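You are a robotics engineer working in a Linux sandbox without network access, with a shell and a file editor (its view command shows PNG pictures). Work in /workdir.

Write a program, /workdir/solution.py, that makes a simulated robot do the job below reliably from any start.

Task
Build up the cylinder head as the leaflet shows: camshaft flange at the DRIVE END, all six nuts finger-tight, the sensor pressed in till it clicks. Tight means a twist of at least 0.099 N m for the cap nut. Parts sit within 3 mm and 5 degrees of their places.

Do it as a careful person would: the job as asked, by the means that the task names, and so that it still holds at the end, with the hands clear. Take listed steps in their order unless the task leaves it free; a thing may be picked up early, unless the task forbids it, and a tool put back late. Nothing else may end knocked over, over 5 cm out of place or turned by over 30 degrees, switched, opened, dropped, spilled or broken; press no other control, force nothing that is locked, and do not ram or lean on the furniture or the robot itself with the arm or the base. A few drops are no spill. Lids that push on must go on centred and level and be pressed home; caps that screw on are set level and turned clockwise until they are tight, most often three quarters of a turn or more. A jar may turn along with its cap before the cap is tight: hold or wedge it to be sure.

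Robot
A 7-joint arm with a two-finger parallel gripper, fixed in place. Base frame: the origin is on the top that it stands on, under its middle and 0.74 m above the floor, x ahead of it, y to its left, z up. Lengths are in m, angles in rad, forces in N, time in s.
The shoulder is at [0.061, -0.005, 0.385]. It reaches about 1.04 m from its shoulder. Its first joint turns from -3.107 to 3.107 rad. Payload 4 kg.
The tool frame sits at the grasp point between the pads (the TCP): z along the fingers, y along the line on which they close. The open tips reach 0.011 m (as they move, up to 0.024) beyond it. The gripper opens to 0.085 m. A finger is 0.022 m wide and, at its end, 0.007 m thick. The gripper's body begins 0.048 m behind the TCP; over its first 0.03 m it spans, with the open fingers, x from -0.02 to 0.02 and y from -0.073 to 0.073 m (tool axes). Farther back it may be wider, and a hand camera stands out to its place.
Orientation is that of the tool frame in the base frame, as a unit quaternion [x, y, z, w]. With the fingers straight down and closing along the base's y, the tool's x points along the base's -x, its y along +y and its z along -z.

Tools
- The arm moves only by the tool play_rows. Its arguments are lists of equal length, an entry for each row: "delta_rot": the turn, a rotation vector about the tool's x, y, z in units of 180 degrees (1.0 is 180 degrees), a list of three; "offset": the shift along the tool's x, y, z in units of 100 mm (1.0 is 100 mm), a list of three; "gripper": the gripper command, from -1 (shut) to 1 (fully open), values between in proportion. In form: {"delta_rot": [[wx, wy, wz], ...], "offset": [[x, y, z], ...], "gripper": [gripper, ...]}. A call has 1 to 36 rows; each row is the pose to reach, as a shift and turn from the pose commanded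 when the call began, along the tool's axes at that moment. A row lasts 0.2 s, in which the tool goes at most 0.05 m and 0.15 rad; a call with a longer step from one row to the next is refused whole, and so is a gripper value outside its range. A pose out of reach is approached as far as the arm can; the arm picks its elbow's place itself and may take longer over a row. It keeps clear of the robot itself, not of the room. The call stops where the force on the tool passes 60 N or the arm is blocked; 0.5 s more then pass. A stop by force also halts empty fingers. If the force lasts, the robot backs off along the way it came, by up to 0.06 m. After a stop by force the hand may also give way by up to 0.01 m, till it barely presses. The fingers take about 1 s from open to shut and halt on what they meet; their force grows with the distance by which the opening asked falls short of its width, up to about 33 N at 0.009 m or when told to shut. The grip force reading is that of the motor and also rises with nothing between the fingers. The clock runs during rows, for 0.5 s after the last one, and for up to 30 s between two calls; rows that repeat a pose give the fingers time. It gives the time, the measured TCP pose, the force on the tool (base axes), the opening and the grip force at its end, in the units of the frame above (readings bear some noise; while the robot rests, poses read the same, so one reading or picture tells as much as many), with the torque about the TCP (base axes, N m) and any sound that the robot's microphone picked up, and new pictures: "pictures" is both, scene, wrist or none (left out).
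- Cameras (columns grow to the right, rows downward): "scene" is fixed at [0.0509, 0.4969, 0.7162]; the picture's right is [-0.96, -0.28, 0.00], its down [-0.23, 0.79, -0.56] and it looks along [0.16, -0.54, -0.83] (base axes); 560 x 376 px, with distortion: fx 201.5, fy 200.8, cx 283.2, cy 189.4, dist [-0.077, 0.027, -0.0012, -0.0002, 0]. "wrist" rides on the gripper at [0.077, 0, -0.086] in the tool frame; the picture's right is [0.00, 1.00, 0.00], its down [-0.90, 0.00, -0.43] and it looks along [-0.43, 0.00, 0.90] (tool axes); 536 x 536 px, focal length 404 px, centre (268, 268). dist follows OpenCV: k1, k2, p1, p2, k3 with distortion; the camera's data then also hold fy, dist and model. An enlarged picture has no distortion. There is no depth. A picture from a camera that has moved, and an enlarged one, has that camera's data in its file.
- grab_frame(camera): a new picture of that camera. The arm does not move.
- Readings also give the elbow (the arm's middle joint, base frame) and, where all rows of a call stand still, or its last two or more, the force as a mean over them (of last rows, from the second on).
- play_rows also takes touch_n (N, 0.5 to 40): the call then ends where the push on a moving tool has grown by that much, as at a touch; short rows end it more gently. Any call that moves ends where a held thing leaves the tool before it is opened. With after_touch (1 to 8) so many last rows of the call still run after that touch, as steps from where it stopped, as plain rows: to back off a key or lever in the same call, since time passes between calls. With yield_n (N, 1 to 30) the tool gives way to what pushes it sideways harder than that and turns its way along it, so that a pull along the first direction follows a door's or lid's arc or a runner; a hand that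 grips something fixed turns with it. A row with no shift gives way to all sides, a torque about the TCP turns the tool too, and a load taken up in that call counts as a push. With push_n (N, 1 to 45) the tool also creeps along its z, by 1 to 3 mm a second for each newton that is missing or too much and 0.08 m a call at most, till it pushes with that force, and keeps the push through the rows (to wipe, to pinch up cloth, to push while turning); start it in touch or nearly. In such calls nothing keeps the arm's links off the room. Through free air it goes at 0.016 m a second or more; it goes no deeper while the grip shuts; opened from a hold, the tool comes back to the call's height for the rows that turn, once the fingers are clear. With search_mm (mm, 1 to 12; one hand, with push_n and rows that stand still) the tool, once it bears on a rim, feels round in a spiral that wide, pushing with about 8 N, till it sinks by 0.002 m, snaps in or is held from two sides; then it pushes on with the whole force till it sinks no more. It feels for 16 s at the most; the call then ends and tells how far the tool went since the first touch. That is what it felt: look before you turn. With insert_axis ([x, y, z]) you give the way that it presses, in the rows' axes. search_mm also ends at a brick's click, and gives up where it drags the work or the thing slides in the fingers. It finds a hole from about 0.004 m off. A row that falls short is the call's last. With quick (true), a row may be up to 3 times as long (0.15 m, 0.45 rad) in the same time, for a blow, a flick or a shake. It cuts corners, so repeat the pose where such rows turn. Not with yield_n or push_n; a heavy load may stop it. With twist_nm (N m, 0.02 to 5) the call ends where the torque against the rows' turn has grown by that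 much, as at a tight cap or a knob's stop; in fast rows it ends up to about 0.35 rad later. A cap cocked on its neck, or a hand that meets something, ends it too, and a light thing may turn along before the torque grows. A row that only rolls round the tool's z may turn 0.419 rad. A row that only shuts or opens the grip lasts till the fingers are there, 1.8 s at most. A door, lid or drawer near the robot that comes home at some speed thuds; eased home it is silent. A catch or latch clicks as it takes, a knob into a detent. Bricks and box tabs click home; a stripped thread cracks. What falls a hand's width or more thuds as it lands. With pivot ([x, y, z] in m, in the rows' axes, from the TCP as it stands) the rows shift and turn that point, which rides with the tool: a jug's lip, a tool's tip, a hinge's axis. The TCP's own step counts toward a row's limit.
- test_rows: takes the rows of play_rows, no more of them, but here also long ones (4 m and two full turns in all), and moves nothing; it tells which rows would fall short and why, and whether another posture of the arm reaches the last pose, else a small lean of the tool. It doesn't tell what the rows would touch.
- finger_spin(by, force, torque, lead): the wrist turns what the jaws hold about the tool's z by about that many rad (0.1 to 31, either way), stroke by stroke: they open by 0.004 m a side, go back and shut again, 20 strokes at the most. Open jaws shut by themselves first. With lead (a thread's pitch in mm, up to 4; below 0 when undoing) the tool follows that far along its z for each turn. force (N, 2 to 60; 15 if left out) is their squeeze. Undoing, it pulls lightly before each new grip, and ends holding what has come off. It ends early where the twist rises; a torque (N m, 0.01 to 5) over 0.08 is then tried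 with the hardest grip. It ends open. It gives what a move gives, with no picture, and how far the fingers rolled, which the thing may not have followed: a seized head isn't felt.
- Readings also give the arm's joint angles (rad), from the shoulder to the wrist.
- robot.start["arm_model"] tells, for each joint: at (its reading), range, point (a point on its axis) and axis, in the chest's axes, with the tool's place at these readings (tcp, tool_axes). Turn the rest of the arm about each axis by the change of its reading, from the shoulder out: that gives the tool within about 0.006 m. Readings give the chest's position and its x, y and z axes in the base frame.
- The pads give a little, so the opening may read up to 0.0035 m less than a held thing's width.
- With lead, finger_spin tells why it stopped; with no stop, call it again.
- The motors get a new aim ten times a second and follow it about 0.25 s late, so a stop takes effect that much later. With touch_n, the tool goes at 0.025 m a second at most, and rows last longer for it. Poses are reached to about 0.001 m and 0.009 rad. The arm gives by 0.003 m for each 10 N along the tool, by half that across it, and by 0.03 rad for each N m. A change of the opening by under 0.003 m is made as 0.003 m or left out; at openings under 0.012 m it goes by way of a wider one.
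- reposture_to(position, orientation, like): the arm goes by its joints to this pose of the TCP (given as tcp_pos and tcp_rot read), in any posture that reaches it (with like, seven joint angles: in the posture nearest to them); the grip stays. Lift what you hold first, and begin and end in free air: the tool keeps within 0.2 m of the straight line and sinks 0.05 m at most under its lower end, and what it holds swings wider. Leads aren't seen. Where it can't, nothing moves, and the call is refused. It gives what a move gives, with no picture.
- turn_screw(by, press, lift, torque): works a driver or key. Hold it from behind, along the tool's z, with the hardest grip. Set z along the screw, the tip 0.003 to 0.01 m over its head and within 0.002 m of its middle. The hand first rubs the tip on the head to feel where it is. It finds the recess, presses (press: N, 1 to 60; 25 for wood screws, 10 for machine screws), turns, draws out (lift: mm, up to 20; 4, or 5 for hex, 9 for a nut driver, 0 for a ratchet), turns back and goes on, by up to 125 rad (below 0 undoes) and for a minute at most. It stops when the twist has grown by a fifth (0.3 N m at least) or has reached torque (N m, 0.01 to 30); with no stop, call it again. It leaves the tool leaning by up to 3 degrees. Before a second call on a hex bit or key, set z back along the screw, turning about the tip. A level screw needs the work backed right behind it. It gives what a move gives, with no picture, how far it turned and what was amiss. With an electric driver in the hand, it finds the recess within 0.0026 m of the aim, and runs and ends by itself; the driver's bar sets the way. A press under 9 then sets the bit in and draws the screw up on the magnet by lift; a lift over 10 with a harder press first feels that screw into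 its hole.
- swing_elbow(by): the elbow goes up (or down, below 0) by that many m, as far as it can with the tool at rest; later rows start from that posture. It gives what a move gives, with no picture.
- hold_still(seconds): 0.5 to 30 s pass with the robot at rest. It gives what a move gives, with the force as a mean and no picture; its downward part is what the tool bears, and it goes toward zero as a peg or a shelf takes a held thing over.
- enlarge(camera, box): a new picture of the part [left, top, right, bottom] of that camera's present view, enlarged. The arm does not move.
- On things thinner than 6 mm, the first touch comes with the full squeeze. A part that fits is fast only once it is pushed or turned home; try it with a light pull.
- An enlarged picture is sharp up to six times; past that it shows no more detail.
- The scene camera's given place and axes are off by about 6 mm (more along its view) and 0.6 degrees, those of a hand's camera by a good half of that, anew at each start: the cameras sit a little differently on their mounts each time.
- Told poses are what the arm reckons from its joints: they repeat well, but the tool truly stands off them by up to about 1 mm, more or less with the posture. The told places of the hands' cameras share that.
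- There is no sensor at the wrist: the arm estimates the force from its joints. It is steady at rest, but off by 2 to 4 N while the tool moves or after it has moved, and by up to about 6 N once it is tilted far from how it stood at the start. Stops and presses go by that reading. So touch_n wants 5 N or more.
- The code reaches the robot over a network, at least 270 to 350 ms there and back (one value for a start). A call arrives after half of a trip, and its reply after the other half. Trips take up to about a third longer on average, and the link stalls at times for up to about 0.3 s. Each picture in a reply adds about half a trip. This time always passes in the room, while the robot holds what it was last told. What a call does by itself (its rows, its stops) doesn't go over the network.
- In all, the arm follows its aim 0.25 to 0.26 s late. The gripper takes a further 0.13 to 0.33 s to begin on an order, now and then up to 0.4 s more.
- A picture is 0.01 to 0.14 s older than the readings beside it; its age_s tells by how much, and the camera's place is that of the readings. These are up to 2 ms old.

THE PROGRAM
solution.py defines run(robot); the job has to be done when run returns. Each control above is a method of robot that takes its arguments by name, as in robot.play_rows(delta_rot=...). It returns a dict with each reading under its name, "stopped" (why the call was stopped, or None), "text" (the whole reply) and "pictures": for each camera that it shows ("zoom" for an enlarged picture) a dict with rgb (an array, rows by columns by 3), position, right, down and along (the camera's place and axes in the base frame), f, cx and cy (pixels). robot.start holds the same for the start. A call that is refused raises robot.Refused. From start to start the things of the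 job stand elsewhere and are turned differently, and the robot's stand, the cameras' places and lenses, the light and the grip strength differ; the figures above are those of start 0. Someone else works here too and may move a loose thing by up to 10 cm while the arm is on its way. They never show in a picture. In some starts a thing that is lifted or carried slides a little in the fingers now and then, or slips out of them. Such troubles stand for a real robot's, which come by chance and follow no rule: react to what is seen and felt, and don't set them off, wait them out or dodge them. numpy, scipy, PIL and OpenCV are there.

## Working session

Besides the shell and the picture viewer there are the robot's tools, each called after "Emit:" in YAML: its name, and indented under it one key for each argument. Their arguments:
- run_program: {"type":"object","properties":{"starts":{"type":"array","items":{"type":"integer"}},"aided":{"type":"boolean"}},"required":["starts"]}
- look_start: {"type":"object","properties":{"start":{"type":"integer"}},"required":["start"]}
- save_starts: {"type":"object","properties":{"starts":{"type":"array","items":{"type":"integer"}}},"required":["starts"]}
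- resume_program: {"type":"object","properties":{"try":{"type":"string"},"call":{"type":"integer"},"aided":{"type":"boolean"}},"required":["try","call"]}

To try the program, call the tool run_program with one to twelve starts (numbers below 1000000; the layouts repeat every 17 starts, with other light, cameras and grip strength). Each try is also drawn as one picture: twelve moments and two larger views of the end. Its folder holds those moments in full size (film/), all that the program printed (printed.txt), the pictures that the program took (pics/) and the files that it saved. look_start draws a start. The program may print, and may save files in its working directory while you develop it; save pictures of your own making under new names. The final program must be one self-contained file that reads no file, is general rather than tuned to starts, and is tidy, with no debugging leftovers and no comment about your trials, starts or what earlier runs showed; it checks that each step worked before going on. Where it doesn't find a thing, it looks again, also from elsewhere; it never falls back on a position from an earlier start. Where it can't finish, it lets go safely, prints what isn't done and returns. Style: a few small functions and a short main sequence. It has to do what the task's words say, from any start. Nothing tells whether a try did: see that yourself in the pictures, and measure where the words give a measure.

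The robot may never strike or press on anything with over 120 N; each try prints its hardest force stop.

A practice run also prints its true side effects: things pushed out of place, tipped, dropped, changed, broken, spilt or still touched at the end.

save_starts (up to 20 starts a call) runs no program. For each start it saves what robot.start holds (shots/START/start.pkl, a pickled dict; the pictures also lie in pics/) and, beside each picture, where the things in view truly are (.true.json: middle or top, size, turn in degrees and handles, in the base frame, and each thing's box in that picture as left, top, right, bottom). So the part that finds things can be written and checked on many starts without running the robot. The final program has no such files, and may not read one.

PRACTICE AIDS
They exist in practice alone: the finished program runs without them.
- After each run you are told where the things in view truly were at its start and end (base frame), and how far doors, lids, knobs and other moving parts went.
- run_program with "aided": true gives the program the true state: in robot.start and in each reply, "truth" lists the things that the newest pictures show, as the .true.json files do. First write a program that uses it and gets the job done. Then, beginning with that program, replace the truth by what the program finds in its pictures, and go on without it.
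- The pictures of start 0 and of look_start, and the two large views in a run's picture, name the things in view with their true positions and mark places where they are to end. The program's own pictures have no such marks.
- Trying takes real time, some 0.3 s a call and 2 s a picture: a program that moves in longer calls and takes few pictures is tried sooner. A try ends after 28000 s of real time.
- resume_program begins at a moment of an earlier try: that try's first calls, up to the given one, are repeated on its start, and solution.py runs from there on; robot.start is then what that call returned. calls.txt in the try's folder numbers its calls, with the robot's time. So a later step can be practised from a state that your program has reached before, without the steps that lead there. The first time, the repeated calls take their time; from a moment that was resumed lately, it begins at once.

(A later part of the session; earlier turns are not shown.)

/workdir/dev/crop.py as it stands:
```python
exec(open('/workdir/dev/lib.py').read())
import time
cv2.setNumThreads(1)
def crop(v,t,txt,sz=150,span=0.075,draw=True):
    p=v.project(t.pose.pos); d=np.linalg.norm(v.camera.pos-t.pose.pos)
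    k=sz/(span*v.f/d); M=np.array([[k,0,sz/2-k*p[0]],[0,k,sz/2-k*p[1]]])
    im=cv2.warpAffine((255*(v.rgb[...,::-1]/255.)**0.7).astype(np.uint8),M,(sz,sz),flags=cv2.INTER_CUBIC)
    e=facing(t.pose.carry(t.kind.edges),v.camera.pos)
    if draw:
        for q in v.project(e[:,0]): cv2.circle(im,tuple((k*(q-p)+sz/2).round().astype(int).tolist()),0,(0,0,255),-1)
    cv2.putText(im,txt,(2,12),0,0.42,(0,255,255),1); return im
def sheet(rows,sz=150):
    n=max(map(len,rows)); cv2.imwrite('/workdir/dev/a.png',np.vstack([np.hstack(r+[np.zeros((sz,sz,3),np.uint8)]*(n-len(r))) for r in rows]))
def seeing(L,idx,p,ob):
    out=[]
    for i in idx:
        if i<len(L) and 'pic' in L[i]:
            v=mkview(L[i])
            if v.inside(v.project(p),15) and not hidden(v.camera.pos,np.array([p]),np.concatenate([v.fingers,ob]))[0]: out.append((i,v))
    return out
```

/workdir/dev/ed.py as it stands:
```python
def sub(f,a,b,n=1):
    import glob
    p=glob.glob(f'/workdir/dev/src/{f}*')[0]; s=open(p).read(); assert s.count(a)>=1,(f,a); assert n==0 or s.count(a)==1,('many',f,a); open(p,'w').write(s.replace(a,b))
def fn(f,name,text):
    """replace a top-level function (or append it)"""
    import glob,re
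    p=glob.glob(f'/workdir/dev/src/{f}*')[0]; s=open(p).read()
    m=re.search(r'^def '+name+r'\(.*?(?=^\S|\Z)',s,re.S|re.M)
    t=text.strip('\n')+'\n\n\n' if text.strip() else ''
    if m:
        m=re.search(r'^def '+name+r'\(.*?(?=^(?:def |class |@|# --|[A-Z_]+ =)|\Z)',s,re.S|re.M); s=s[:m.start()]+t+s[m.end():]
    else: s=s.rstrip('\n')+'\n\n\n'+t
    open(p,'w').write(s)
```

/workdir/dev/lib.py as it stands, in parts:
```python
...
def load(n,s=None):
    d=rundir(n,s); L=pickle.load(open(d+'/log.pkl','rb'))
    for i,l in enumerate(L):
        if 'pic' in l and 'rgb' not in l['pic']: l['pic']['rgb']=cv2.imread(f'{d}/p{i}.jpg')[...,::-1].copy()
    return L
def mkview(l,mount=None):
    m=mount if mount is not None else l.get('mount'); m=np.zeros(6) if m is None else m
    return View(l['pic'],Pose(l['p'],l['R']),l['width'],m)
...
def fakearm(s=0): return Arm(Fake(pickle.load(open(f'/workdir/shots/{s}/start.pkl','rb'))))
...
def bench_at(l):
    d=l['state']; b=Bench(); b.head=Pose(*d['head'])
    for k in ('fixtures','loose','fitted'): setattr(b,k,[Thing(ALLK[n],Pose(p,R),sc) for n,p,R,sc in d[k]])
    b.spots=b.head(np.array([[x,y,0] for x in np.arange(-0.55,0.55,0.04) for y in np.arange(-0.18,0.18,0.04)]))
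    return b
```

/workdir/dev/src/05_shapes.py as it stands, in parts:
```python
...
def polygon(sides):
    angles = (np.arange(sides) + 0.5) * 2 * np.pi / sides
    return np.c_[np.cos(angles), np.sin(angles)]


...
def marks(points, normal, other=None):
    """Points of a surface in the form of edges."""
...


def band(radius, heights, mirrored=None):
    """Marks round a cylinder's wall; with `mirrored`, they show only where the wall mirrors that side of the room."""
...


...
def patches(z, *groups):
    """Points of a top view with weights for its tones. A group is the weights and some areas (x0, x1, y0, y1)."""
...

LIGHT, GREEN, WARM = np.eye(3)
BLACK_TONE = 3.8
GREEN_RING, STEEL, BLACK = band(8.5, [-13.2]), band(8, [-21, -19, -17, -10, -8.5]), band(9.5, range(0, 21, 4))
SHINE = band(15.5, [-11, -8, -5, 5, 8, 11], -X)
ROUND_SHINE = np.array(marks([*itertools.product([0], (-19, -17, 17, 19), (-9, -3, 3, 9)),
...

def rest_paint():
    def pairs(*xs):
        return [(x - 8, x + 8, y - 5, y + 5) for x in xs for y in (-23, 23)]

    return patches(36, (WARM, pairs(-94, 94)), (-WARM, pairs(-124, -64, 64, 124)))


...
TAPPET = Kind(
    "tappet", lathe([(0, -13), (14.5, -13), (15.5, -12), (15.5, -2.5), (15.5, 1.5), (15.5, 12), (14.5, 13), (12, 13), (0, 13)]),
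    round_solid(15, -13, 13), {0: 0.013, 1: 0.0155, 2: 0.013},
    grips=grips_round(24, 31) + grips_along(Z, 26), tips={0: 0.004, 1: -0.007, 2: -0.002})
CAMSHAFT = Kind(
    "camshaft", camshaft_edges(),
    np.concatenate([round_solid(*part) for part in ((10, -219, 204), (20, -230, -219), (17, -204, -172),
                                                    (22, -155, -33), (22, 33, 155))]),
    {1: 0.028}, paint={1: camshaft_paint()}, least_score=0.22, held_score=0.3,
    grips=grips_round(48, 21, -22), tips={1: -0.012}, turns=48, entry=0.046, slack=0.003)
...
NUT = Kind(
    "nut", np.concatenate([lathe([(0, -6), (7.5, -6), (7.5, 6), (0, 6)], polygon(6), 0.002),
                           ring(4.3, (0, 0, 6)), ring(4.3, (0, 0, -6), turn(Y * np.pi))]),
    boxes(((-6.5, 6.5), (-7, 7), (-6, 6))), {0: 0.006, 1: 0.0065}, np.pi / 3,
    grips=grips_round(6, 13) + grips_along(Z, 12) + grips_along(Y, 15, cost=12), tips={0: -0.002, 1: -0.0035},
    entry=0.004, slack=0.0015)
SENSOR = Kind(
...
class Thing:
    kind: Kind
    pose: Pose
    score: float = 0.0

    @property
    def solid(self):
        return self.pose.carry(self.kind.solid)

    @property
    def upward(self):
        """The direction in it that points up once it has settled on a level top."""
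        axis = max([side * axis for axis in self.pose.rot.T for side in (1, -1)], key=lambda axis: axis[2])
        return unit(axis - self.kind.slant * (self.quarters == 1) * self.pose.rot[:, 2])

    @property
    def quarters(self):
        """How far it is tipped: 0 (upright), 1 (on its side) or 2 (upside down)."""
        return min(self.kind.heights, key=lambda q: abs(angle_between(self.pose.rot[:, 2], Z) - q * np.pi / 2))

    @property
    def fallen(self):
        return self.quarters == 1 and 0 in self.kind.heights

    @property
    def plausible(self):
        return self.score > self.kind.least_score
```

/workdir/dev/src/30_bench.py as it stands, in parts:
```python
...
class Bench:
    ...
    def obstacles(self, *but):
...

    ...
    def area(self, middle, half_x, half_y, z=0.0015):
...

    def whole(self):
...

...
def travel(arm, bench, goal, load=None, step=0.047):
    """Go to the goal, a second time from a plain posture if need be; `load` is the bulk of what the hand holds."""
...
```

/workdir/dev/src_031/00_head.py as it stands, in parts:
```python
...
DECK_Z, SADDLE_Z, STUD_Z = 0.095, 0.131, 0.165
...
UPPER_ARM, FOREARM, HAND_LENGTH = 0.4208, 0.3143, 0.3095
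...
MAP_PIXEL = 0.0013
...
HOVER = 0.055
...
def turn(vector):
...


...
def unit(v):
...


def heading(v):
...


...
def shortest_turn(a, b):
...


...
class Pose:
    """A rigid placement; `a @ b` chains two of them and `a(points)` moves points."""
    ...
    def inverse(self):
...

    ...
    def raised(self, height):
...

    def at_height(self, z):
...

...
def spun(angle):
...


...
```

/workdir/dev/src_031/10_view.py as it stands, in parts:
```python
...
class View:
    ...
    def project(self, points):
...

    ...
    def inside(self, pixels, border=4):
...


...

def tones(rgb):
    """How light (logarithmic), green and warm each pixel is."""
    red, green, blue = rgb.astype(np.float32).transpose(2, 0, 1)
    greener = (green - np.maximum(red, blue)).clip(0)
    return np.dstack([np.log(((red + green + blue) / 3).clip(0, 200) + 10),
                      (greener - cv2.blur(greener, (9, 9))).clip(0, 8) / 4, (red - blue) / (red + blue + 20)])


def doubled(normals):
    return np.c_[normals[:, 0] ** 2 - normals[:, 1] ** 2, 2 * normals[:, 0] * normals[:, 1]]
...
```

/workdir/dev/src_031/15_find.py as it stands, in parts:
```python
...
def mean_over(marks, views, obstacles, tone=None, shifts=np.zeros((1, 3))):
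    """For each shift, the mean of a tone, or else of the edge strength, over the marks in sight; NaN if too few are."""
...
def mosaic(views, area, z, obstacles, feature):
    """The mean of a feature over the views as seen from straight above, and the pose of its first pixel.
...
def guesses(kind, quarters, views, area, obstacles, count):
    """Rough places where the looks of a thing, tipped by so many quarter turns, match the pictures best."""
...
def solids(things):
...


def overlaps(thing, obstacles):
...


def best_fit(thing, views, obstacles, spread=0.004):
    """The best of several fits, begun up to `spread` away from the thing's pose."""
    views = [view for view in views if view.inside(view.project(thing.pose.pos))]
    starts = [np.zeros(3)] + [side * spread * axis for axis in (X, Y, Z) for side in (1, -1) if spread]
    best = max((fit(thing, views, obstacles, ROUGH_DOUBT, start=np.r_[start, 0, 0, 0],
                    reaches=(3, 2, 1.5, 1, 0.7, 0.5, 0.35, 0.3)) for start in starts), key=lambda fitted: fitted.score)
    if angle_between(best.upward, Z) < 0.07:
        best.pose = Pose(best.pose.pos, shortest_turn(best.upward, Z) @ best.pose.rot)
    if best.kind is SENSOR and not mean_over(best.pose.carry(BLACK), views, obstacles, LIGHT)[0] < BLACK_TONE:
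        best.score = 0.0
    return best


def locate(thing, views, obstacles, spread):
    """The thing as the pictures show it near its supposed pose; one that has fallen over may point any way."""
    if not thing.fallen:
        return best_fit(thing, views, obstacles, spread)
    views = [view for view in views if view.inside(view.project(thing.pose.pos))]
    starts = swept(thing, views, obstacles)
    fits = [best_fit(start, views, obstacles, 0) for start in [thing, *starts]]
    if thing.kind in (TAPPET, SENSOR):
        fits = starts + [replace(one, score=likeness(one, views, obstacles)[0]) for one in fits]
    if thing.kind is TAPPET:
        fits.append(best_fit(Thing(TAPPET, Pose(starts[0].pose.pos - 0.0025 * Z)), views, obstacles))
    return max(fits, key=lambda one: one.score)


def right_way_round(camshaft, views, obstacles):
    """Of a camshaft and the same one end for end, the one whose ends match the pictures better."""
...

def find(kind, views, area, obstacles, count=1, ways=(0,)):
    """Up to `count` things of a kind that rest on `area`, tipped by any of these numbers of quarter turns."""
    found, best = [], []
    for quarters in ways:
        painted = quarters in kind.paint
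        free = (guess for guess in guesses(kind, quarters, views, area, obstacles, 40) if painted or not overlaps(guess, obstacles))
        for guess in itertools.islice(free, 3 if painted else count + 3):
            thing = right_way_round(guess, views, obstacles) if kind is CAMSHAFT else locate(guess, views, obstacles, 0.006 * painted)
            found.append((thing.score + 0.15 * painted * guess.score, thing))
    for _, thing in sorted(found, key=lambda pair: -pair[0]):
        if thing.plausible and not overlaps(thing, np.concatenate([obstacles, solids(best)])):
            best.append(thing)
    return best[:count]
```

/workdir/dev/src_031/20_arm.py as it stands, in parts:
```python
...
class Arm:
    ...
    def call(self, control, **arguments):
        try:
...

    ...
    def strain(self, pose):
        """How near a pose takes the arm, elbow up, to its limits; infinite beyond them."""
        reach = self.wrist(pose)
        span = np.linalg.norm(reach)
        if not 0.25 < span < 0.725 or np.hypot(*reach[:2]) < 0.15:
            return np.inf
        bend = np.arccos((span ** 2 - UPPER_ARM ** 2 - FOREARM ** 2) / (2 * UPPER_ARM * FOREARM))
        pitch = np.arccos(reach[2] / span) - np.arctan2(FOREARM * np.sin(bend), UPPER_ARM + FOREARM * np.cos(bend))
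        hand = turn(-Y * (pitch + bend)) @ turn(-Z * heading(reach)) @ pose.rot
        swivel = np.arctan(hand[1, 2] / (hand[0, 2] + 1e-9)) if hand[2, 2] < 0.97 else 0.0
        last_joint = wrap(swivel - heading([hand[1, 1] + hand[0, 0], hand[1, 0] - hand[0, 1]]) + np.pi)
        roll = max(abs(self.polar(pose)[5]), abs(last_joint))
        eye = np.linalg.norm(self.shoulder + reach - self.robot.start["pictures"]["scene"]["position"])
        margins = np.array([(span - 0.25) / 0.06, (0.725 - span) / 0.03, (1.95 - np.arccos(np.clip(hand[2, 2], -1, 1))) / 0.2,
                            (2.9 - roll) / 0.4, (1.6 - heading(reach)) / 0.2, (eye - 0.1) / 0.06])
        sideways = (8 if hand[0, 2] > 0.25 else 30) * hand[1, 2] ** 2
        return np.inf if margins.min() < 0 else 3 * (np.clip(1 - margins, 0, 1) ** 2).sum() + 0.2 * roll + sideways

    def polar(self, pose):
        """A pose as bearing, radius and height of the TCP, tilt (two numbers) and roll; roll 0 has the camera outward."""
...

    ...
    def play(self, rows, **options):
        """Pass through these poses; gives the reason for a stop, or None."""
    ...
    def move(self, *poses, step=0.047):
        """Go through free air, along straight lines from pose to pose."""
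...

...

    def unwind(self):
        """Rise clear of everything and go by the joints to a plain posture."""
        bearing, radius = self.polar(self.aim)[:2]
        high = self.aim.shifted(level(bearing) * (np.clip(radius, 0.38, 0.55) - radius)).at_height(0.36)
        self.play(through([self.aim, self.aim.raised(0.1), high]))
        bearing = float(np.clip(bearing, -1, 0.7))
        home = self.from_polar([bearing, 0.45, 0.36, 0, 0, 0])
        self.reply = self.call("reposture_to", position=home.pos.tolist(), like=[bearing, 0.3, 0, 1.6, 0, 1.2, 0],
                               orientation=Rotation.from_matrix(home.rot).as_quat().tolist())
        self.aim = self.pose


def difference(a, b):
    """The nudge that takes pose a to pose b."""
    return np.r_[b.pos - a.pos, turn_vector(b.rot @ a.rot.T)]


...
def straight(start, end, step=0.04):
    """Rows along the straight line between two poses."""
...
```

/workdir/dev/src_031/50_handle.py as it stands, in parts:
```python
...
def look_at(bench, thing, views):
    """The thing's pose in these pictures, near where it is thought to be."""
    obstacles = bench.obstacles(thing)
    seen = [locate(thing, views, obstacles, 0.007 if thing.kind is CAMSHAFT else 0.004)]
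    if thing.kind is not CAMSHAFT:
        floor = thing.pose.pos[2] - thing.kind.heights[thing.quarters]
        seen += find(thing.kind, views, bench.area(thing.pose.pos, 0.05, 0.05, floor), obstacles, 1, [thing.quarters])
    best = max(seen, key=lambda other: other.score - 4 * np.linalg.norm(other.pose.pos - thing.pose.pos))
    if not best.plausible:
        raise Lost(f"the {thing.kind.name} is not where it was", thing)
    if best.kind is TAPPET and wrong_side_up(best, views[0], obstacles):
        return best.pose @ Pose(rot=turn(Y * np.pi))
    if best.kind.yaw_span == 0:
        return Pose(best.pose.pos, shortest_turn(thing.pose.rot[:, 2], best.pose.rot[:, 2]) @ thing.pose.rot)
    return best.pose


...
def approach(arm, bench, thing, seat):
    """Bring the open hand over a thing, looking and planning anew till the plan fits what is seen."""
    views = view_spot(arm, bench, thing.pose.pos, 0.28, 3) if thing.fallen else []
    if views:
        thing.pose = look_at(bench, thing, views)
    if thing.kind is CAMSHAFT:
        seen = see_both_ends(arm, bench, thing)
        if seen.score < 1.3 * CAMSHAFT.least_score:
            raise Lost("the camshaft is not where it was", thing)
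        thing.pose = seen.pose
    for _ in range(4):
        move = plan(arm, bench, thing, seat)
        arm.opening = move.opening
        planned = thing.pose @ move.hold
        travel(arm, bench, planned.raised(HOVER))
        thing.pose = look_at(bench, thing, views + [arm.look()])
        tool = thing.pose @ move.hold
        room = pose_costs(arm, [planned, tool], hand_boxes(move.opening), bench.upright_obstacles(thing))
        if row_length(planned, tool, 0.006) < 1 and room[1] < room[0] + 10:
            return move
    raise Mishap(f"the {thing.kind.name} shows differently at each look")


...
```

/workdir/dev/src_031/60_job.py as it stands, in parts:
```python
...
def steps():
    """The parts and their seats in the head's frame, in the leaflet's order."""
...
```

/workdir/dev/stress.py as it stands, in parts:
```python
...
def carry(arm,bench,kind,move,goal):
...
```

```bash
cd /workdir && cat > /tmp/e.py <<'E'
exec(open('/workdir/dev/ed.py').read())
import re
p='/workdir/dev/src/20_arm.py'; s=open(p).read()
a=s.index('    def unwind(self):'); b=s.index('def difference(')
s=s[:a]+'''    def tool_at(self, joints):
        pose = Pose(self.shoulder)
        for angle, axis, length in zip(joints, (Z, Y, -Z, Y, -Z, Y, -Z), (0, UPPER_ARM, 0, FOREARM, 0, HAND_LENGTH, 0)):
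            pose = pose @ Pose(rot=turn(axis * angle)) @ Pose(Z * length)
        return pose @ spun(np.pi)

    def unwind(self):
        """Rise clear of everything and go by the joints, in stages, to a plain posture."""
        self.play(straight(self.aim, self.aim.at_height(0.36)))
        plain = [np.clip(self.polar(self.aim)[0], -1, 0.7), 0.15, 0, 1.6, 0, 1.3, 0]
        for joints in np.linspace(self.reply["joint angles"], plain, 4)[1:]:
            pose = self.tool_at(joints)
            self.reply = self.call("reposture_to", position=pose.pos.tolist(), like=joints.tolist(),
                                   orientation=Rotation.from_matrix(pose.rot).as_quat().tolist())
            self.aim = self.pose


'''+s[b:]
open(p,'w').write(s)
sub('20','sideways = (8 if hand[0, 2] > 0.25 else 30) * hand[1, 2] ** 2','sideways = (8 if hand[0, 2] > 0.25 else 50) * hand[1, 2] ** 2')
sub('50','''        travel(arm, bench, planned.raised(HOVER))
        thing.pose''','''        travel(arm, bench, planned.raised(HOVER))
        if move.width == 0:
            return move
        thing.pose''')
E
python3 /tmp/e.py; cat > /tmp/a.py <<'E'
exec(open('/workdir/dev/lib.py').read())
arm=fakearm(0); st=arm.robot.start
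print(difference(arm.pose,arm.tool_at(st['joint angles'])))
for q in ([-0.2,0.9,0.4,1.0,2.9,-2.1,-3.1],[0.5,0.4,0.8,2.1,2.6,-0.5,-3.0],[1.1,0.4,1.7,1.8,2.7,-1.2,-3.0],[0,0.4,0,1.7,-2.7,-1.0,3.0],[0,0.4,0,1.7,0.3,1.0,3.1]):
    p=arm.tool_at(q); plain=[np.clip(arm.polar(p)[0],-1,0.7),0.15,0,1.6,0,1.3,0]
    P=np.array([arm.tool_at(j).pos for j in np.linspace(q,plain,13)])
    dev=[np.linalg.norm(np.cross(P[i+2]-P[i],unit(P[i+4]-P[i]))) for i in (0,4,8)]
    print(P[::2].round(2).tolist(),np.round(dev,2))
E
python3 /tmp/a.py; for s in 68 70; do grep -n "DROP nut\|find nut\|locate nut\|strays\|^the nut\|RECOVERED nut\|plan nut" runs/032_start$s/out.txt | sed -n '1,200p' | awk '/DROP nut/{f=1} f' | grep -v "find nut: $" | cut -c1-110 | sed 's/ax\[[^]]*\]//; s/ d\[.*//' | head -48; echo; done
```

```text
[-0.008  -0.0002  0.004  -0.0015 -0.0003 -0.0003]
[[0.44, -0.13, 0.35], [0.63, -0.06, 0.34], [0.8, -0.08, 0.47], [0.84, -0.2, 0.61], [0.75, -0.33, 0.61], [0.6, -0.3, 0.5], [0.44, -0.13, 0.44]] [0.08 0.09 0.07]
[[0.48, -0.07, 0.26], [0.61, -0.09, 0.34], [0.66, -0.16, 0.43], [0.63, -0.23, 0.47], [0.56, -0.25, 0.46], [0.5, -0.19, 0.43], [0.46, -0.06, 0.44]] [0.04 0.04 0.03]
[[0.43, -0.08, 0.42], [0.6, -0.07, 0.47], [0.7, -0.13, 0.56], [0.69, -0.22, 0.6], [0.62, -0.29, 0.56], [0.53, -0.24, 0.47], [0.45, -0.08, 0.44]] [0.05 0.06 0.05]
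[[0.52, -0.11, 0.33], [0.66, -0.16, 0.42], [0.74, -0.12, 0.52], [0.75, -0.04, 0.57], [0.7, 0.02, 0.53], [0.59, 0.0, 0.46], [0.45, -0.09, 0.44]] [0.05 0.05 0.04]
[[0.51, -0.08, 0.31], [0.5, -0.08, 0.33], [0.5, -0.08, 0.35], [0.49, -0.08, 0.37], [0.48, -0.08, 0.4], [0.47, -0.07, 0.42], [0.45, -0.07, 0.44]] [0. 0. 0.]
517:DROP nut row 25/29 [-187,-53,213]
518:the nut slipped out of the fingers; trying again
529: locate nut q0 [-185,-54,189]  s0.40
530: strays [('[-418,-56,10]', 90)]
531: plan nut q0 [-185,-54,189]  s0.40 c1 w13 True True
534: locate nut q0 [-184,-56,189]  s0.17
536:the nut is not where it was; trying again
546: locate nut q0 [-184,-54,189]  s0.44
547: strays [('[-418,-56,10]', 90)]
548: plan nut q0 [-184,-54,189]  s0.44 c2 w13 True True
551: locate nut q0 [-186,-57,188]  s0.12
553:the nut is not where it was; trying again
563: locate nut q0 [-184,-54,189]  s0.42
564: strays [('[-418,-56,10]', 90)]
565: plan nut q0 [-184,-54,189]  s0.42 c2 w13 True True
568: locate nut q0 [-186,-57,188]  s0.17
570:the nut is not where it was; trying again
589: find nut:  q1 [-30,-4,102]  s0.41
590: locate nut q0 [-186,-54,191]  s0.16
591: strays [('[-418,-56,10]', 90)]
598: locate nut q1 [-32,-4,102]  s0.24
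600:the nut is not where it was; trying again
611: locate nut q1 [-30,-5,102]  s0.34
612: strays []
613: plan nut q0 [359,19,9]  s0.43 c3 w13 True True
616: locate nut q0 [359,18,10]  s0.53
617: find nut:  q0 [359,18,10]  s0.53
633:RECOVERED nut 5
634: plan nut q0 [477,30,6]  s0.43 c3 w13 True True
638: locate nut q0 [477,29,6]  s0.50
639: find nut:  q0 [477,29,6]  s0.50
654: plan nut q0 [492,-163,7]  s0.43 c6 w13 True True
657: locate nut q0 [492,-163,7]  s0.50
658: find nut:  q0 [492,-163,7]  s0.50
665:DROP nut row 9/14 [236,-48,197]
666:the nut slipped out of the fingers; trying again
674: find nut:  q1 [250,-54,8]  s0.41
676: locate nut q0 [235,-48,174]  s0.11
677: strays [('[-418,-56,10]', 90)]
684: locate nut q1 [248,-53,8]  s0.44
685: find nut:  q1 [248,-53,8]  s0.44
686: plan nut q1 [248,-53,8]  s0.41 c36 w15 True False
689: locate nut q1 [248,-53,9]  s0.43
690: find nut:  q1 [248,-53,8]  s0.43
700: plan nut q0 [318,-53,18]  s0.00 c1 w13 True True
704: locate nut q0 [318,-54,19]  s0.26
705: find nut:  q0 [321,-56,15]  s0.53
706: plan nut q0 [321,-56,15]  s0.00 c1 w13 True True

736:DROP nut row 11/15 [0,-64,213]
737:the nut slipped out of the fingers; trying again
745: find nut:  q1 [-110,-84,7]  s0.47
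747: locate nut q0 [-4,-65,191]  s0.23
748: strays []
755: locate nut q1 [-110,-84,7]  s0.48
756: find nut:  q1 [-110,-84,7]  s0.48
757: plan nut q1 [-110,-84,7]  s0.47 c35 w18 False False
760: locate nut q1 [-110,-84,7]  s0.49
761: find nut:  q1 [-110,-84,7]  s0.50
776: locate nut q1 [-383,-172,10]  s0.51
777: find nut:  q1 [-383,-172,10]  s0.51
778: plan nut q1 [-383,-172,10]  s0.00 c33 w15 True False
781: locate nut q1 [-383,-172,10]  s0.46
782: find nut:  q1 [-383,-172,10]  s0.46
783: plan nut q1 [-383,-172,10]  s0.00 c41 w15 True False
787: locate nut q1 [-384,-171,9]  s0.46
788: find nut:  q1 [-384,-171,8]  s0.46
789: plan nut q1 [-384,-171,8]  s0.00 c34 w15 True False
792: locate nut q1 [-383,-172,10]  s0.49
793: find nut:  q1 [-383,-172,10]  s0.49
794: plan nut q1 [-383,-172,10]  s0.00 c43 w15 True False
798: locate nut q1 [-383,-171,9]  s0.45
799: find nut:  q1 [-383,-171,9]  s0.45
800:the nut shows differently at each look; trying again
809: locate nut q1 [-383,-172,9]  s0.50
810: find nut:  q1 [-383,-172,9]  s0.50
811: plan nut q1 [-383,-172,9]  s0.00 c36 w15 True False
814: locate nut q1 [-383,-172,10]  s0.49
815: find nut:  q1 [-383,-172,10]  s0.49
816: plan nut q1 [-383,-172,10]  s0.00 c1 w12 True False
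820: locate nut q1 [-383,-172,9]  s0.53
821: find nut:  q1 [-383,-172,10]  s0.53
822: plan nut q1 [-383,-172,10]  s0.00 c34 w15 True False
825: locate nut q1 [-383,-172,10]  s0.48
826: find nut:  q1 [-383,-172,10]  s0.48
827: plan nut q1 [-383,-172,10]  s0.00 c44 w15 True False
832: locate nut q1 [-384,-171,8]  s0.47
833: find nut:  q1 [-384,-171,8]  s0.47
834:the nut shows differently at each look; trying again
843: locate nut q1 [-383,-172,10]  s0.51
844: find nut:  q1 [-383,-172,10]  s0.51
845: plan nut q1 [-383,-172,10]  s0.00 c35 w15 True False
848: locate nut q1 [-383,-172,10]  s0.47
849: find nut:  q1 [-383,-172,10]  s0.47
850: plan nut q1 [-383,-172,10]  s0.00 c43 w15 True False
854: locate nut q1 [-384,-171,9]  s0.46
855: find nut:  q1 [-384,-171,9]  s0.46
```

```bash
cd /workdir && cat > /tmp/a.py <<'E'
exec(open('/workdir/dev/crop.py').read())
rows=[]
for run,s,pts in ((32,68,[(-418,-56,10),(250,-54,8)]),(32,70,[(-110,-84,7),(-383,-172,10),(-160,-160,13)])):
    L=load(run,s); b=bench_at(L[100]); H=b.head
    for p in pts:
        P=H(np.array(p)/1000); r=[]
        idx=[i for i,l in enumerate(L) if any(t['name']=='cap nut' and np.linalg.norm(t['centre']-P)<0.006 for t in l.get('truth') or [])]
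        if not idx: print('none',p); continue
        tr=[t for t in L[idx[0]]['truth'] if t['name']=='cap nut' and np.linalg.norm(t['centre']-P)<0.006][0]
        print(p,idx[:14],tr)
        for i in idx[:4]+idx[-4:]:
            r.append(crop(mkview(L[i]),Thing(NUT,Pose(tr['centre'])),str(i),150,0.04,False))
        rows.append(r)
sheet(rows)
E
python3 /tmp/a.py
```

```text
(-418, -56, 10) [93, 94, 95, 96, 97, 98, 99, 100, 101, 102, 103, 104, 105, 106] {'name': 'cap nut', 'centre': [0.381, -0.258, 0.01], 'size': [0.013, 0.015, 0.012], 'yaw': -138.0, 'tilt': 90, 'foot_top_z': [0.0, 0.019]}
(250, -54, 8) [126, 127, 128, 129, 130, 131, 132] {'name': 'cap nut', 'centre': [0.377, 0.41, 0.008], 'size': [0.013, 0.015, 0.012], 'yaw': 30.0, 'tilt': 106, 'foot_top_z': [-0.003, 0.019]}
(-110, -84, 7) [138, 139, 140, 141, 142, 143, 144] {'name': 'cap nut', 'centre': [0.359, 0.1, 0.007], 'size': [0.013, 0.015, 0.012], 'yaw': 64.0, 'tilt': 90, 'foot_top_z': [0.0, 0.013]}
(-383, -172, 10) [145, 146, 147, 148, 149, 150, 151, 152, 153, 154, 155, 156, 157, 158] {'name': 'cap nut', 'centre': [0.446, -0.173, 0.01], 'size': [0.013, 0.015, 0.012], 'yaw': 69.0, 'tilt': 90, 'foot_top_z': [0.003, 0.016]}
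(-160, -160, 13) [178, 179, 180, 181, 182, 183, 184, 185, 186, 187, 188, 189, 190, 191] {'name': 'cap nut', 'centre': [0.435, 0.05, 0.013], 'size': [0.013, 0.015, 0.012], 'yaw': -24.0, 'tilt': 90, 'foot_top_z': [0.003, 0.022]}
```

View /workdir/dev/a.png

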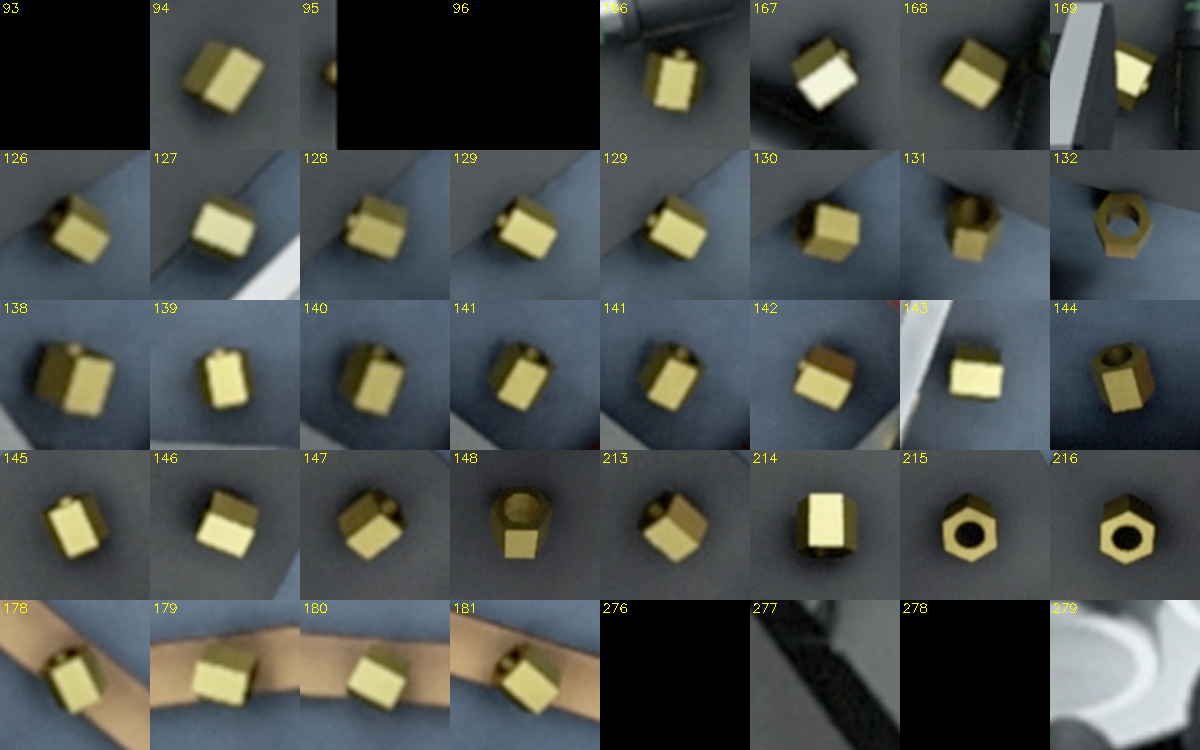

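```bash
cd /workdir && cat > /tmp/e.py <<'E'
exec(open('/workdir/dev/ed.py').read())
fn('10','tones','''
def tones(rgb):
    """How light (logarithmic), green, warm and yellow each pixel is."""
    red, green, blue = rgb.astype(np.float32).transpose(2, 0, 1)
    greener = (green - np.maximum(red, blue)).clip(0)
    return np.dstack([np.log(((red + green + blue) / 3).clip(0, 200) + 10),
                      (greener - cv2.blur(greener, (9, 9))).clip(0, 8) / 4, (red - blue) / (red + blue + 20),
                      (np.minimum(green, red) - blue - (red - green).clip(0)).clip(0) / (green + 30)])
''')
sub('05','LIGHT, GREEN, WARM = np.eye(3)','LIGHT, GREEN, WARM, YELLOW = np.eye(4)')
E
python3 /tmp/e.py; cat > /tmp/a.py <<'E'
exec(open('/workdir/dev/crop.py').read())
BR=np.concatenate([band(6.5,(-3,0,3)),marks([[*(5.5*p),6] for p in polygon(6)],Z)])
ims=[]
for run,s in [(31,s) for s in (50,65,36,66,38,39,40,42,46,62,67,35)]+[(30,s) for s in (19,18,30,33,49,43,45,48,37,24,34,44)]:
    L=load(run,s); i0=[i for i,l in enumerate(L) if l['state'] and l['state']['loose']][0]; b=bench_at(L[i0]); V=[mkview(l,L[i0]['mount']) for l in L[:i0]]
    ob=b.obstacles(*[t for t in b.loose if t.kind is NUT])
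    ys=[mean_over(t.pose.carry(BR),V,ob,YELLOW)[0] for t in b.loose if t.kind is NUT]
    im,c=mosaic(V,b.whole(),0.008,ob,tones); y=cv2.blur(im[...,3],(7,7))
    m=np.ones(y.shape,np.uint8)
    for t in b.loose:
        if t.kind is NUT: cv2.circle(m,tuple((c.inverse()(t.pose.pos)[:2]/MAP_PIXEL).astype(int).tolist()),14,0,-1)
    print(s,np.round(ys,2),'median',round(float(np.median(y)),2),'other max',round(float((y*m).max()),2))
    ims.append(cv2.resize((np.clip(y*800,0,255)).astype(np.uint8),(300,135),interpolation=cv2.INTER_AREA))
cv2.imwrite('/workdir/dev/a.png',np.vstack([np.hstack(ims[i:i+4]) for i in range(0,24,4)]))
E
export OMP_NUM_THREADS=1 OPENBLAS_NUM_THREADS=1; python3 /tmp/a.py
```

```text
50 [0.18 0.19 0.2  0.2  0.21 0.23] median 0.0 other max 0.27
65 [0.17 0.25 0.22 0.21 0.22 0.2 ] median 0.0 other max 0.26
36 [0.19 0.17 0.17 0.21 0.17 0.18] median 0.0 other max 0.36
66 [0.14 0.19 0.16 0.16 0.17 0.16] median 0.0 other max 0.22
38 [0.16 0.18 0.17 0.18 0.17 0.21] median 0.0 other max 0.26
39 [0.1  0.13 0.11 0.14 0.19 0.16] median 0.0 other max 0.22
40 [0.17 0.17 0.13 0.17 0.11 0.12] median 0.0 other max 0.33
42 [0.23 0.17 0.2  0.2  0.15 0.2 ] median 0.0 other max 0.28
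46 [0.17 0.17 0.16 0.14 0.14 0.09] median 0.0 other max 0.29
62 [0.19 0.22 0.15 0.19 0.2  0.17] median 0.0 other max 0.28
67 [0.15 0.23 0.14 0.18 0.16 0.22] median 0.0 other max 0.29
35 [0.2  0.18 0.2  0.19 0.2  0.19] median 0.0 other max 0.32
19 [0.15 0.18 0.17 0.19 0.22 0.2 ] median 0.0 other max 0.28
18 [0.19 0.19 0.2  0.19 0.17 0.21] median 0.0 other max 0.28
30 [0.13 0.16 0.16 0.16 0.14 0.16] median 0.0 other max 0.25
33 [0.22 0.21 0.19 0.19 0.23] median 0.0 other max 0.29
49 [0.14 0.2  0.18 0.15 0.15 0.17] median 0.0 other max 0.23
43 [0.2  0.21 0.17 0.21 0.2 ] median 0.0 other max 0.29
45 [0.21 0.22 0.19 0.2  0.19 0.2 ] median 0.0 other max 0.28
48 [0.17 0.22 0.17 0.2  0.19 0.19] median 0.0 other max 0.29
37 [0.18 0.15 0.2  0.16 0.17 0.19] median 0.0 other max 0.26
24 [0.18 0.14 0.17 0.16 0.17 0.14] median 0.0 other max 0.22
34 [0.23 0.24 0.24 0.19 0.2  0.21] median 0.0 other max 0.3
44 [0.21 0.17 0.23 0.2  0.22 0.2 ] median 0.0 other max 0.29
```

View /workdir/dev/a.png

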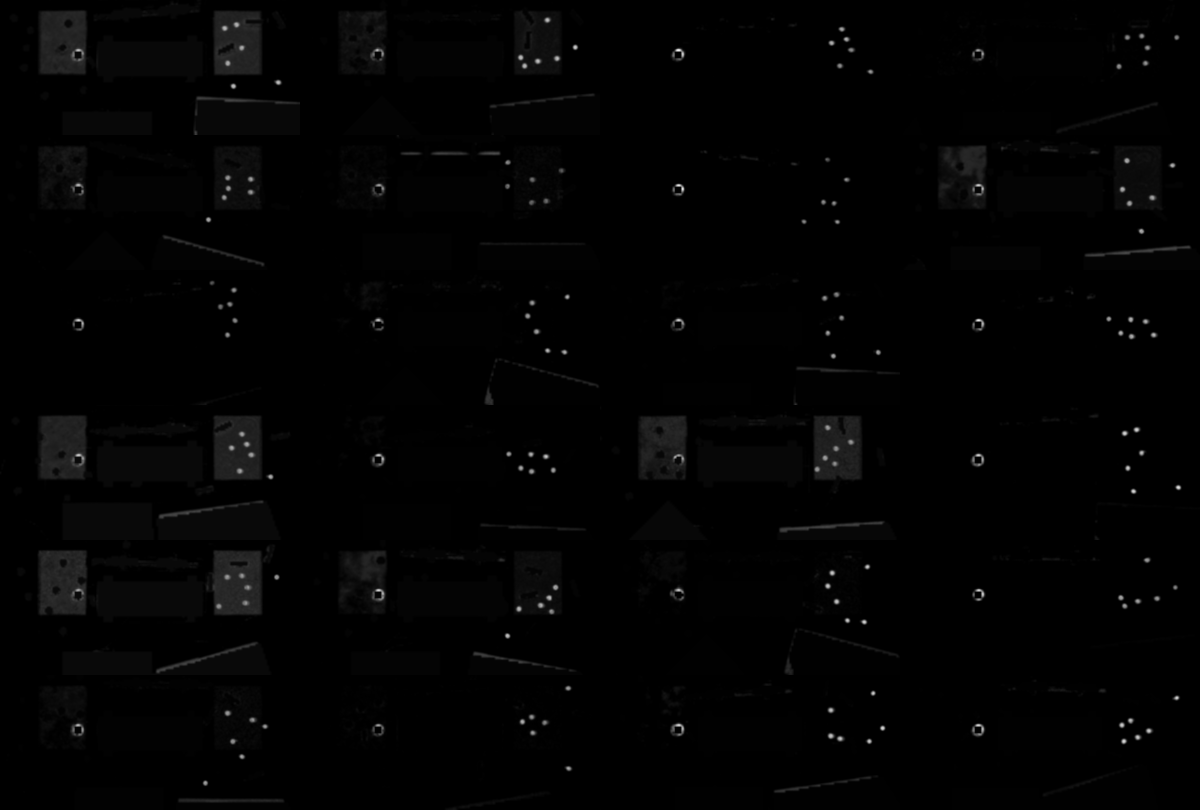

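```bash
cd /workdir && cat > /tmp/e.py <<'E'
exec(open('/workdir/dev/ed.py').read())
sub('05','BLACK_TONE = 3.8\n','BLACK_TONE, BRASS_TONE = 3.8, 0.06\n')
sub('05','SHINE = band(15.5','BRASS = np.concatenate([band(6.5, (-3, 0, 3)), *[marks(np.c_[5.5 * polygon(6), [6 * up] * 6], up * Z) for up in (1, -1)]])\nSHINE = band(15.5')
sub('05','def rest_paint():','''def nut_paint():
    return patches(10, (YELLOW, [(-6, 6, -6, 6)]),
                   (-YELLOW, [(-14, 14, 10, 14), (-14, 14, -14, -10), (10, 14, -10, 10), (-14, -10, -10, 10)]))


def rest_paint():''')
sub('05','''{0: 0.006, 1: 0.0065}, np.pi / 3,
''','''{0: 0.006, 1: 0.0065}, np.pi / 3,
    paint={0: nut_paint(), 1: nut_paint()}, least_score=0.35,
''')
sub('15','''        best.score = 0.0
    return best
''','''        best.score = 0.0
    if best.kind is NUT and not mean_over(best.pose.carry(BRASS), views, obstacles, YELLOW)[0] > BRASS_TONE:
        best.score = 0.0
    return best
''')
sub('15','''    if not thing.fallen:
        return best_fit(thing, views, obstacles, spread)
''','''    if not thing.fallen:
        yaws = (0, np.pi / 9, -np.pi / 9) if thing.kind is NUT else (0,)
        return max((best_fit(Thing(thing.kind, thing.pose @ spun(yaw)), views, obstacles, spread) for yaw in yaws),
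                   key=lambda one: one.score)
''')
fn('15','find','''
def find(kind, views, area, obstacles, count=1, ways=(0,)):
    """Up to `count` things of a kind that rest on `area`, tipped by any of these numbers of quarter turns."""
    found, best = [], []
    for quarters in ways:
        rough = quarters in kind.paint and kind is not NUT
        free = (guess for guess in guesses(kind, quarters, views, area, obstacles, 40) if rough or not overlaps(guess, obstacles))
        for guess in itertools.islice(free, 3 if rough else count + 3):
            thing = right_way_round(guess, views, obstacles) if kind is CAMSHAFT else locate(guess, views, obstacles, 0.006 * rough)
            found.append((thing.score + 0.15 * (quarters in kind.paint) * guess.score, thing))
    for _, thing in sorted(found, key=lambda pair: -pair[0]):
        if thing.plausible and not overlaps(thing, np.concatenate([obstacles, solids(best)])):
            best.append(thing)
    return best[:count]
''')
sub('50','''    if best.kind.yaw_span == 0:
        return Pose(best.pose.pos, shortest_turn(thing.pose.rot[:, 2], best.pose.rot[:, 2]) @ thing.pose.rot)
    return best.pose
''','''    return max(best.twins(), key=lambda twin: np.trace(twin.rot @ thing.pose.rot.T))
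''')
sub('05','''    @property
    def plausible(self):''','''    def twins(self):
        """The poses in which it looks the same."""
        flips = (0, np.pi) if self.kind is NUT or (self.kind is TAPPET and self.fallen) else (0,)
        return [self.pose @ Pose(rot=turn(X * flip)) @ spun(yaw)
                for flip in flips for yaw in np.arange(0, 6.28, self.kind.yaw_span or 0.02)]

    @property
    def plausible(self):''')
E
python3 /tmp/e.py; cat > /tmp/a.py <<'E'
exec(open('/workdir/dev/crop.py').read())
for run,s in [(31,s) for s in (50,36,39,40,46)]+[(30,s) for s in (30,33,43,24)]:
    L=load(run,s); i0=[i for i,l in enumerate(L) if l['state'] and l['state']['loose']][0]; b=bench_at(L[i0]); V=[mkview(l,L[i0]['mount']) for l in L[:i0]]
    old=[t for t in b.loose if t.kind is NUT]; ob=b.obstacles(*old); t0=time.time()
    F=find(NUT,V,b.whole(),ob,9,[0])
    print(s,f'{time.time()-t0:.0f}s',[(round(float(t.score),2),round(1000*min(np.linalg.norm(t.pose.pos-o.pose.pos) for o in old))) for t in F])
    ys=[]
    for l in L[:-1]:
        if 'inspect' in l['tag'] and 12<=len(l['state']['fitted'])<18:
            bb=bench_at(l); seat=bb.head@list(steps())[len(bb.fitted)][1]; v=mkview(l)
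            ys.append(max(mean_over(seat.raised(h).carry(BRASS),[v],bb.obstacles(),YELLOW)[0] for h in (0,0.0065)))
    print('   seated',np.round(ys,2))
for s,idx in ((68,range(137,145)),(68,(93,94,95)),(68,(123,124,125,126)),(70,(138,139,140)),(70,(178,179,180))):
    L=load(32,s); b=bench_at(L[idx[0]]); V=[mkview(L[i]) for i in idx]; H=b.head.inverse(); t0=time.time()
    F=find(NUT,V,b.whole(),b.obstacles(),3,[0,1])+find(NUT,V,b.area(b.head.pos,0.205,0.06,DECK_Z),b.obstacles(),3,[0,1])
    print(s,idx[0],f'{time.time()-t0:.0f}s',[((H(t.pose.pos)*1000).round().tolist(),t.quarters,round(np.degrees(heading(t.pose.rot[:,2]))),round(float(t.score),2)) for t in F])
E
export OMP_NUM_THREADS=1 OPENBLAS_NUM_THREADS=1; python3 /tmp/a.py
```

```text
50 2s [(0.48, 0), (0.48, 0), (0.47, 0), (0.46, 0), (0.45, 1), (0.45, 0)]
   seated [0.26 0.27 0.26 0.26 0.25 0.28 0.26 0.28 0.25 0.25 0.26 0.26]
36 1s [(0.52, 0), (0.52, 0), (0.51, 0), (0.51, 0), (0.48, 0), (0.47, 0)]
   seated []
39 2s [(0.55, 0), (0.53, 0), (0.52, 0), (0.51, 0), (0.51, 0), (0.51, 0)]
   seated [0.22 0.26 0.23 0.18 0.23 0.24 0.24 0.27 0.27 0.24 0.23 0.25 0.25]
40 1s [(0.52, 0), (0.52, 0), (0.49, 0), (0.49, 0), (0.49, 0), (0.48, 0)]
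   seated [0.27 0.22 0.23 0.22 0.27 0.29 0.21 0.29 0.27 0.2  0.3  0.22]
46 1s [(0.5, 0), (0.49, 0), (0.49, 0), (0.48, 0), (0.48, 0), (0.46, 0)]
   seated [0.26 0.22 0.25 0.22 0.24 0.27 0.26 0.27 0.26 0.26 0.27 0.27]
30 2s [(0.54, 0), (0.52, 0), (0.51, 0), (0.5, 0), (0.48, 0), (0.47, 0)]
   seated [0.25 0.27 0.26 0.28 0.28 0.27 0.28 0.27 0.26 0.27 0.27 0.28 0.3  0.28]
33 1s [(0.46, 0), (0.42, 1), (0.42, 1), (0.41, 0), (0.41, 0), (0.4, 49)]
   seated [0.25 0.23 0.28 0.25 0.26 0.27 0.25 0.25 0.28 0.22 0.27 0.28]
43 2s [(0.51, 0), (0.49, 0), (0.49, 0), (0.49, 0), (0.45, 1), (0.4, 52)]
   seated [0.26 0.29 0.28 0.29 0.28 0.29 0.26 0.3  0.28 0.3  0.29 0.29]
24 1s [(0.48, 0), (0.47, 0), (0.45, 0), (0.45, 0), (0.45, 0), (0.41, 0)]
   seated [0.2  0.23 0.21 0.2  0.19 0.2  0.21 0.19 0.2  0.19 0.18 0.2  0.19 0.2 ]
68 137 5s [([-418.0, -56.0, 8.0], 1, 127, 0.46), ([-277.0, -23.0, 6.0], 1, -28, 0.43)]
68 93 5s [([-418.0, -56.0, 9.0], 1, 135, 0.57), ([96.0, -169.0, 8.0], 1, -5, 0.37)]
68 123 4s [([-117.0, -117.0, 8.0], 1, -105, 0.49), ([-47.0, -159.0, 9.0], 1, -99, 0.45), ([247.0, -53.0, 8.0], 1, -65, 0.4), ([-156.0, -64.0, 100.0], 1, -178, 0.35)]
70 138 5s [([-110.0, -84.0, 7.0], 1, -165, 0.47), ([197.0, -162.0, 6.0], 1, -2, 0.43)]
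70 178 4s [([-161.0, -160.0, 11.0], 1, -115, 0.45), ([117.0, -184.0, 8.0], 1, -173, 0.45), ([-290.0, -29.0, 6.0], 1, 75, 0.41)]
```

```bash
cd /workdir && cat > /tmp/a.py <<'E'
exec(open('/workdir/dev/crop.py').read())
rows=[]
for s,idx in ((68,range(137,145)),(68,(93,94,95)),(68,(123,124,125,126)),(70,(138,139,140)),(70,(178,179,180))):
    L=load(32,s); b=bench_at(L[idx[0]]); V=[mkview(L[i]) for i in idx]; H=b.head.inverse(); t0=time.time(); ob=b.obstacles()
    F=find(NUT,V,b.whole(),b.obstacles(),3,[0,1])+find(NUT,V,b.area(b.head.pos,0.205,0.06,DECK_Z),b.obstacles(),3,[0,1])
    r=[]
    for t in F:
        VV=[v for v in V if v.inside(v.project(t.pose.pos))]
        y=mean_over(t.pose.carry(BRASS),VV,ob,YELLOW)[0]
        print(s,idx[0],(H(t.pose.pos)*1000).round().tolist(),round(float(t.score),2),'y',round(y,2),len(VV))
        r.append(crop(VV[0],t,f'{t.score:.2f} {y:.2f}',150,0.06))
    rows+=r
sheet([rows[:7],rows[7:]])
E
export OMP_NUM_THREADS=1 OPENBLAS_NUM_THREADS=1; python3 /tmp/a.py
```

```text
68 137 [-418.0, -56.0, 8.0] 0.46 y 0.24 3
68 137 [-277.0, -23.0, 6.0] 0.43 y 0.3 4
68 93 [-418.0, -56.0, 9.0] 0.57 y 0.32 1
68 93 [96.0, -169.0, 8.0] 0.37 y 0.12 1
68 123 [-117.0, -117.0, 8.0] 0.49 y 0.22 1
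68 123 [-47.0, -159.0, 9.0] 0.45 y 0.1 1
68 123 [247.0, -53.0, 8.0] 0.4 y 0.29 2
68 123 [-156.0, -64.0, 100.0] 0.35 y 0.06 2
70 138 [-110.0, -84.0, 7.0] 0.47 y 0.29 3
70 138 [197.0, -162.0, 6.0] 0.43 y 0.1 2
70 178 [-161.0, -160.0, 11.0] 0.45 y 0.3 3
70 178 [117.0, -184.0, 8.0] 0.45 y 0.09 1
70 178 [-290.0, -29.0, 6.0] 0.41 y 0.36 3
```

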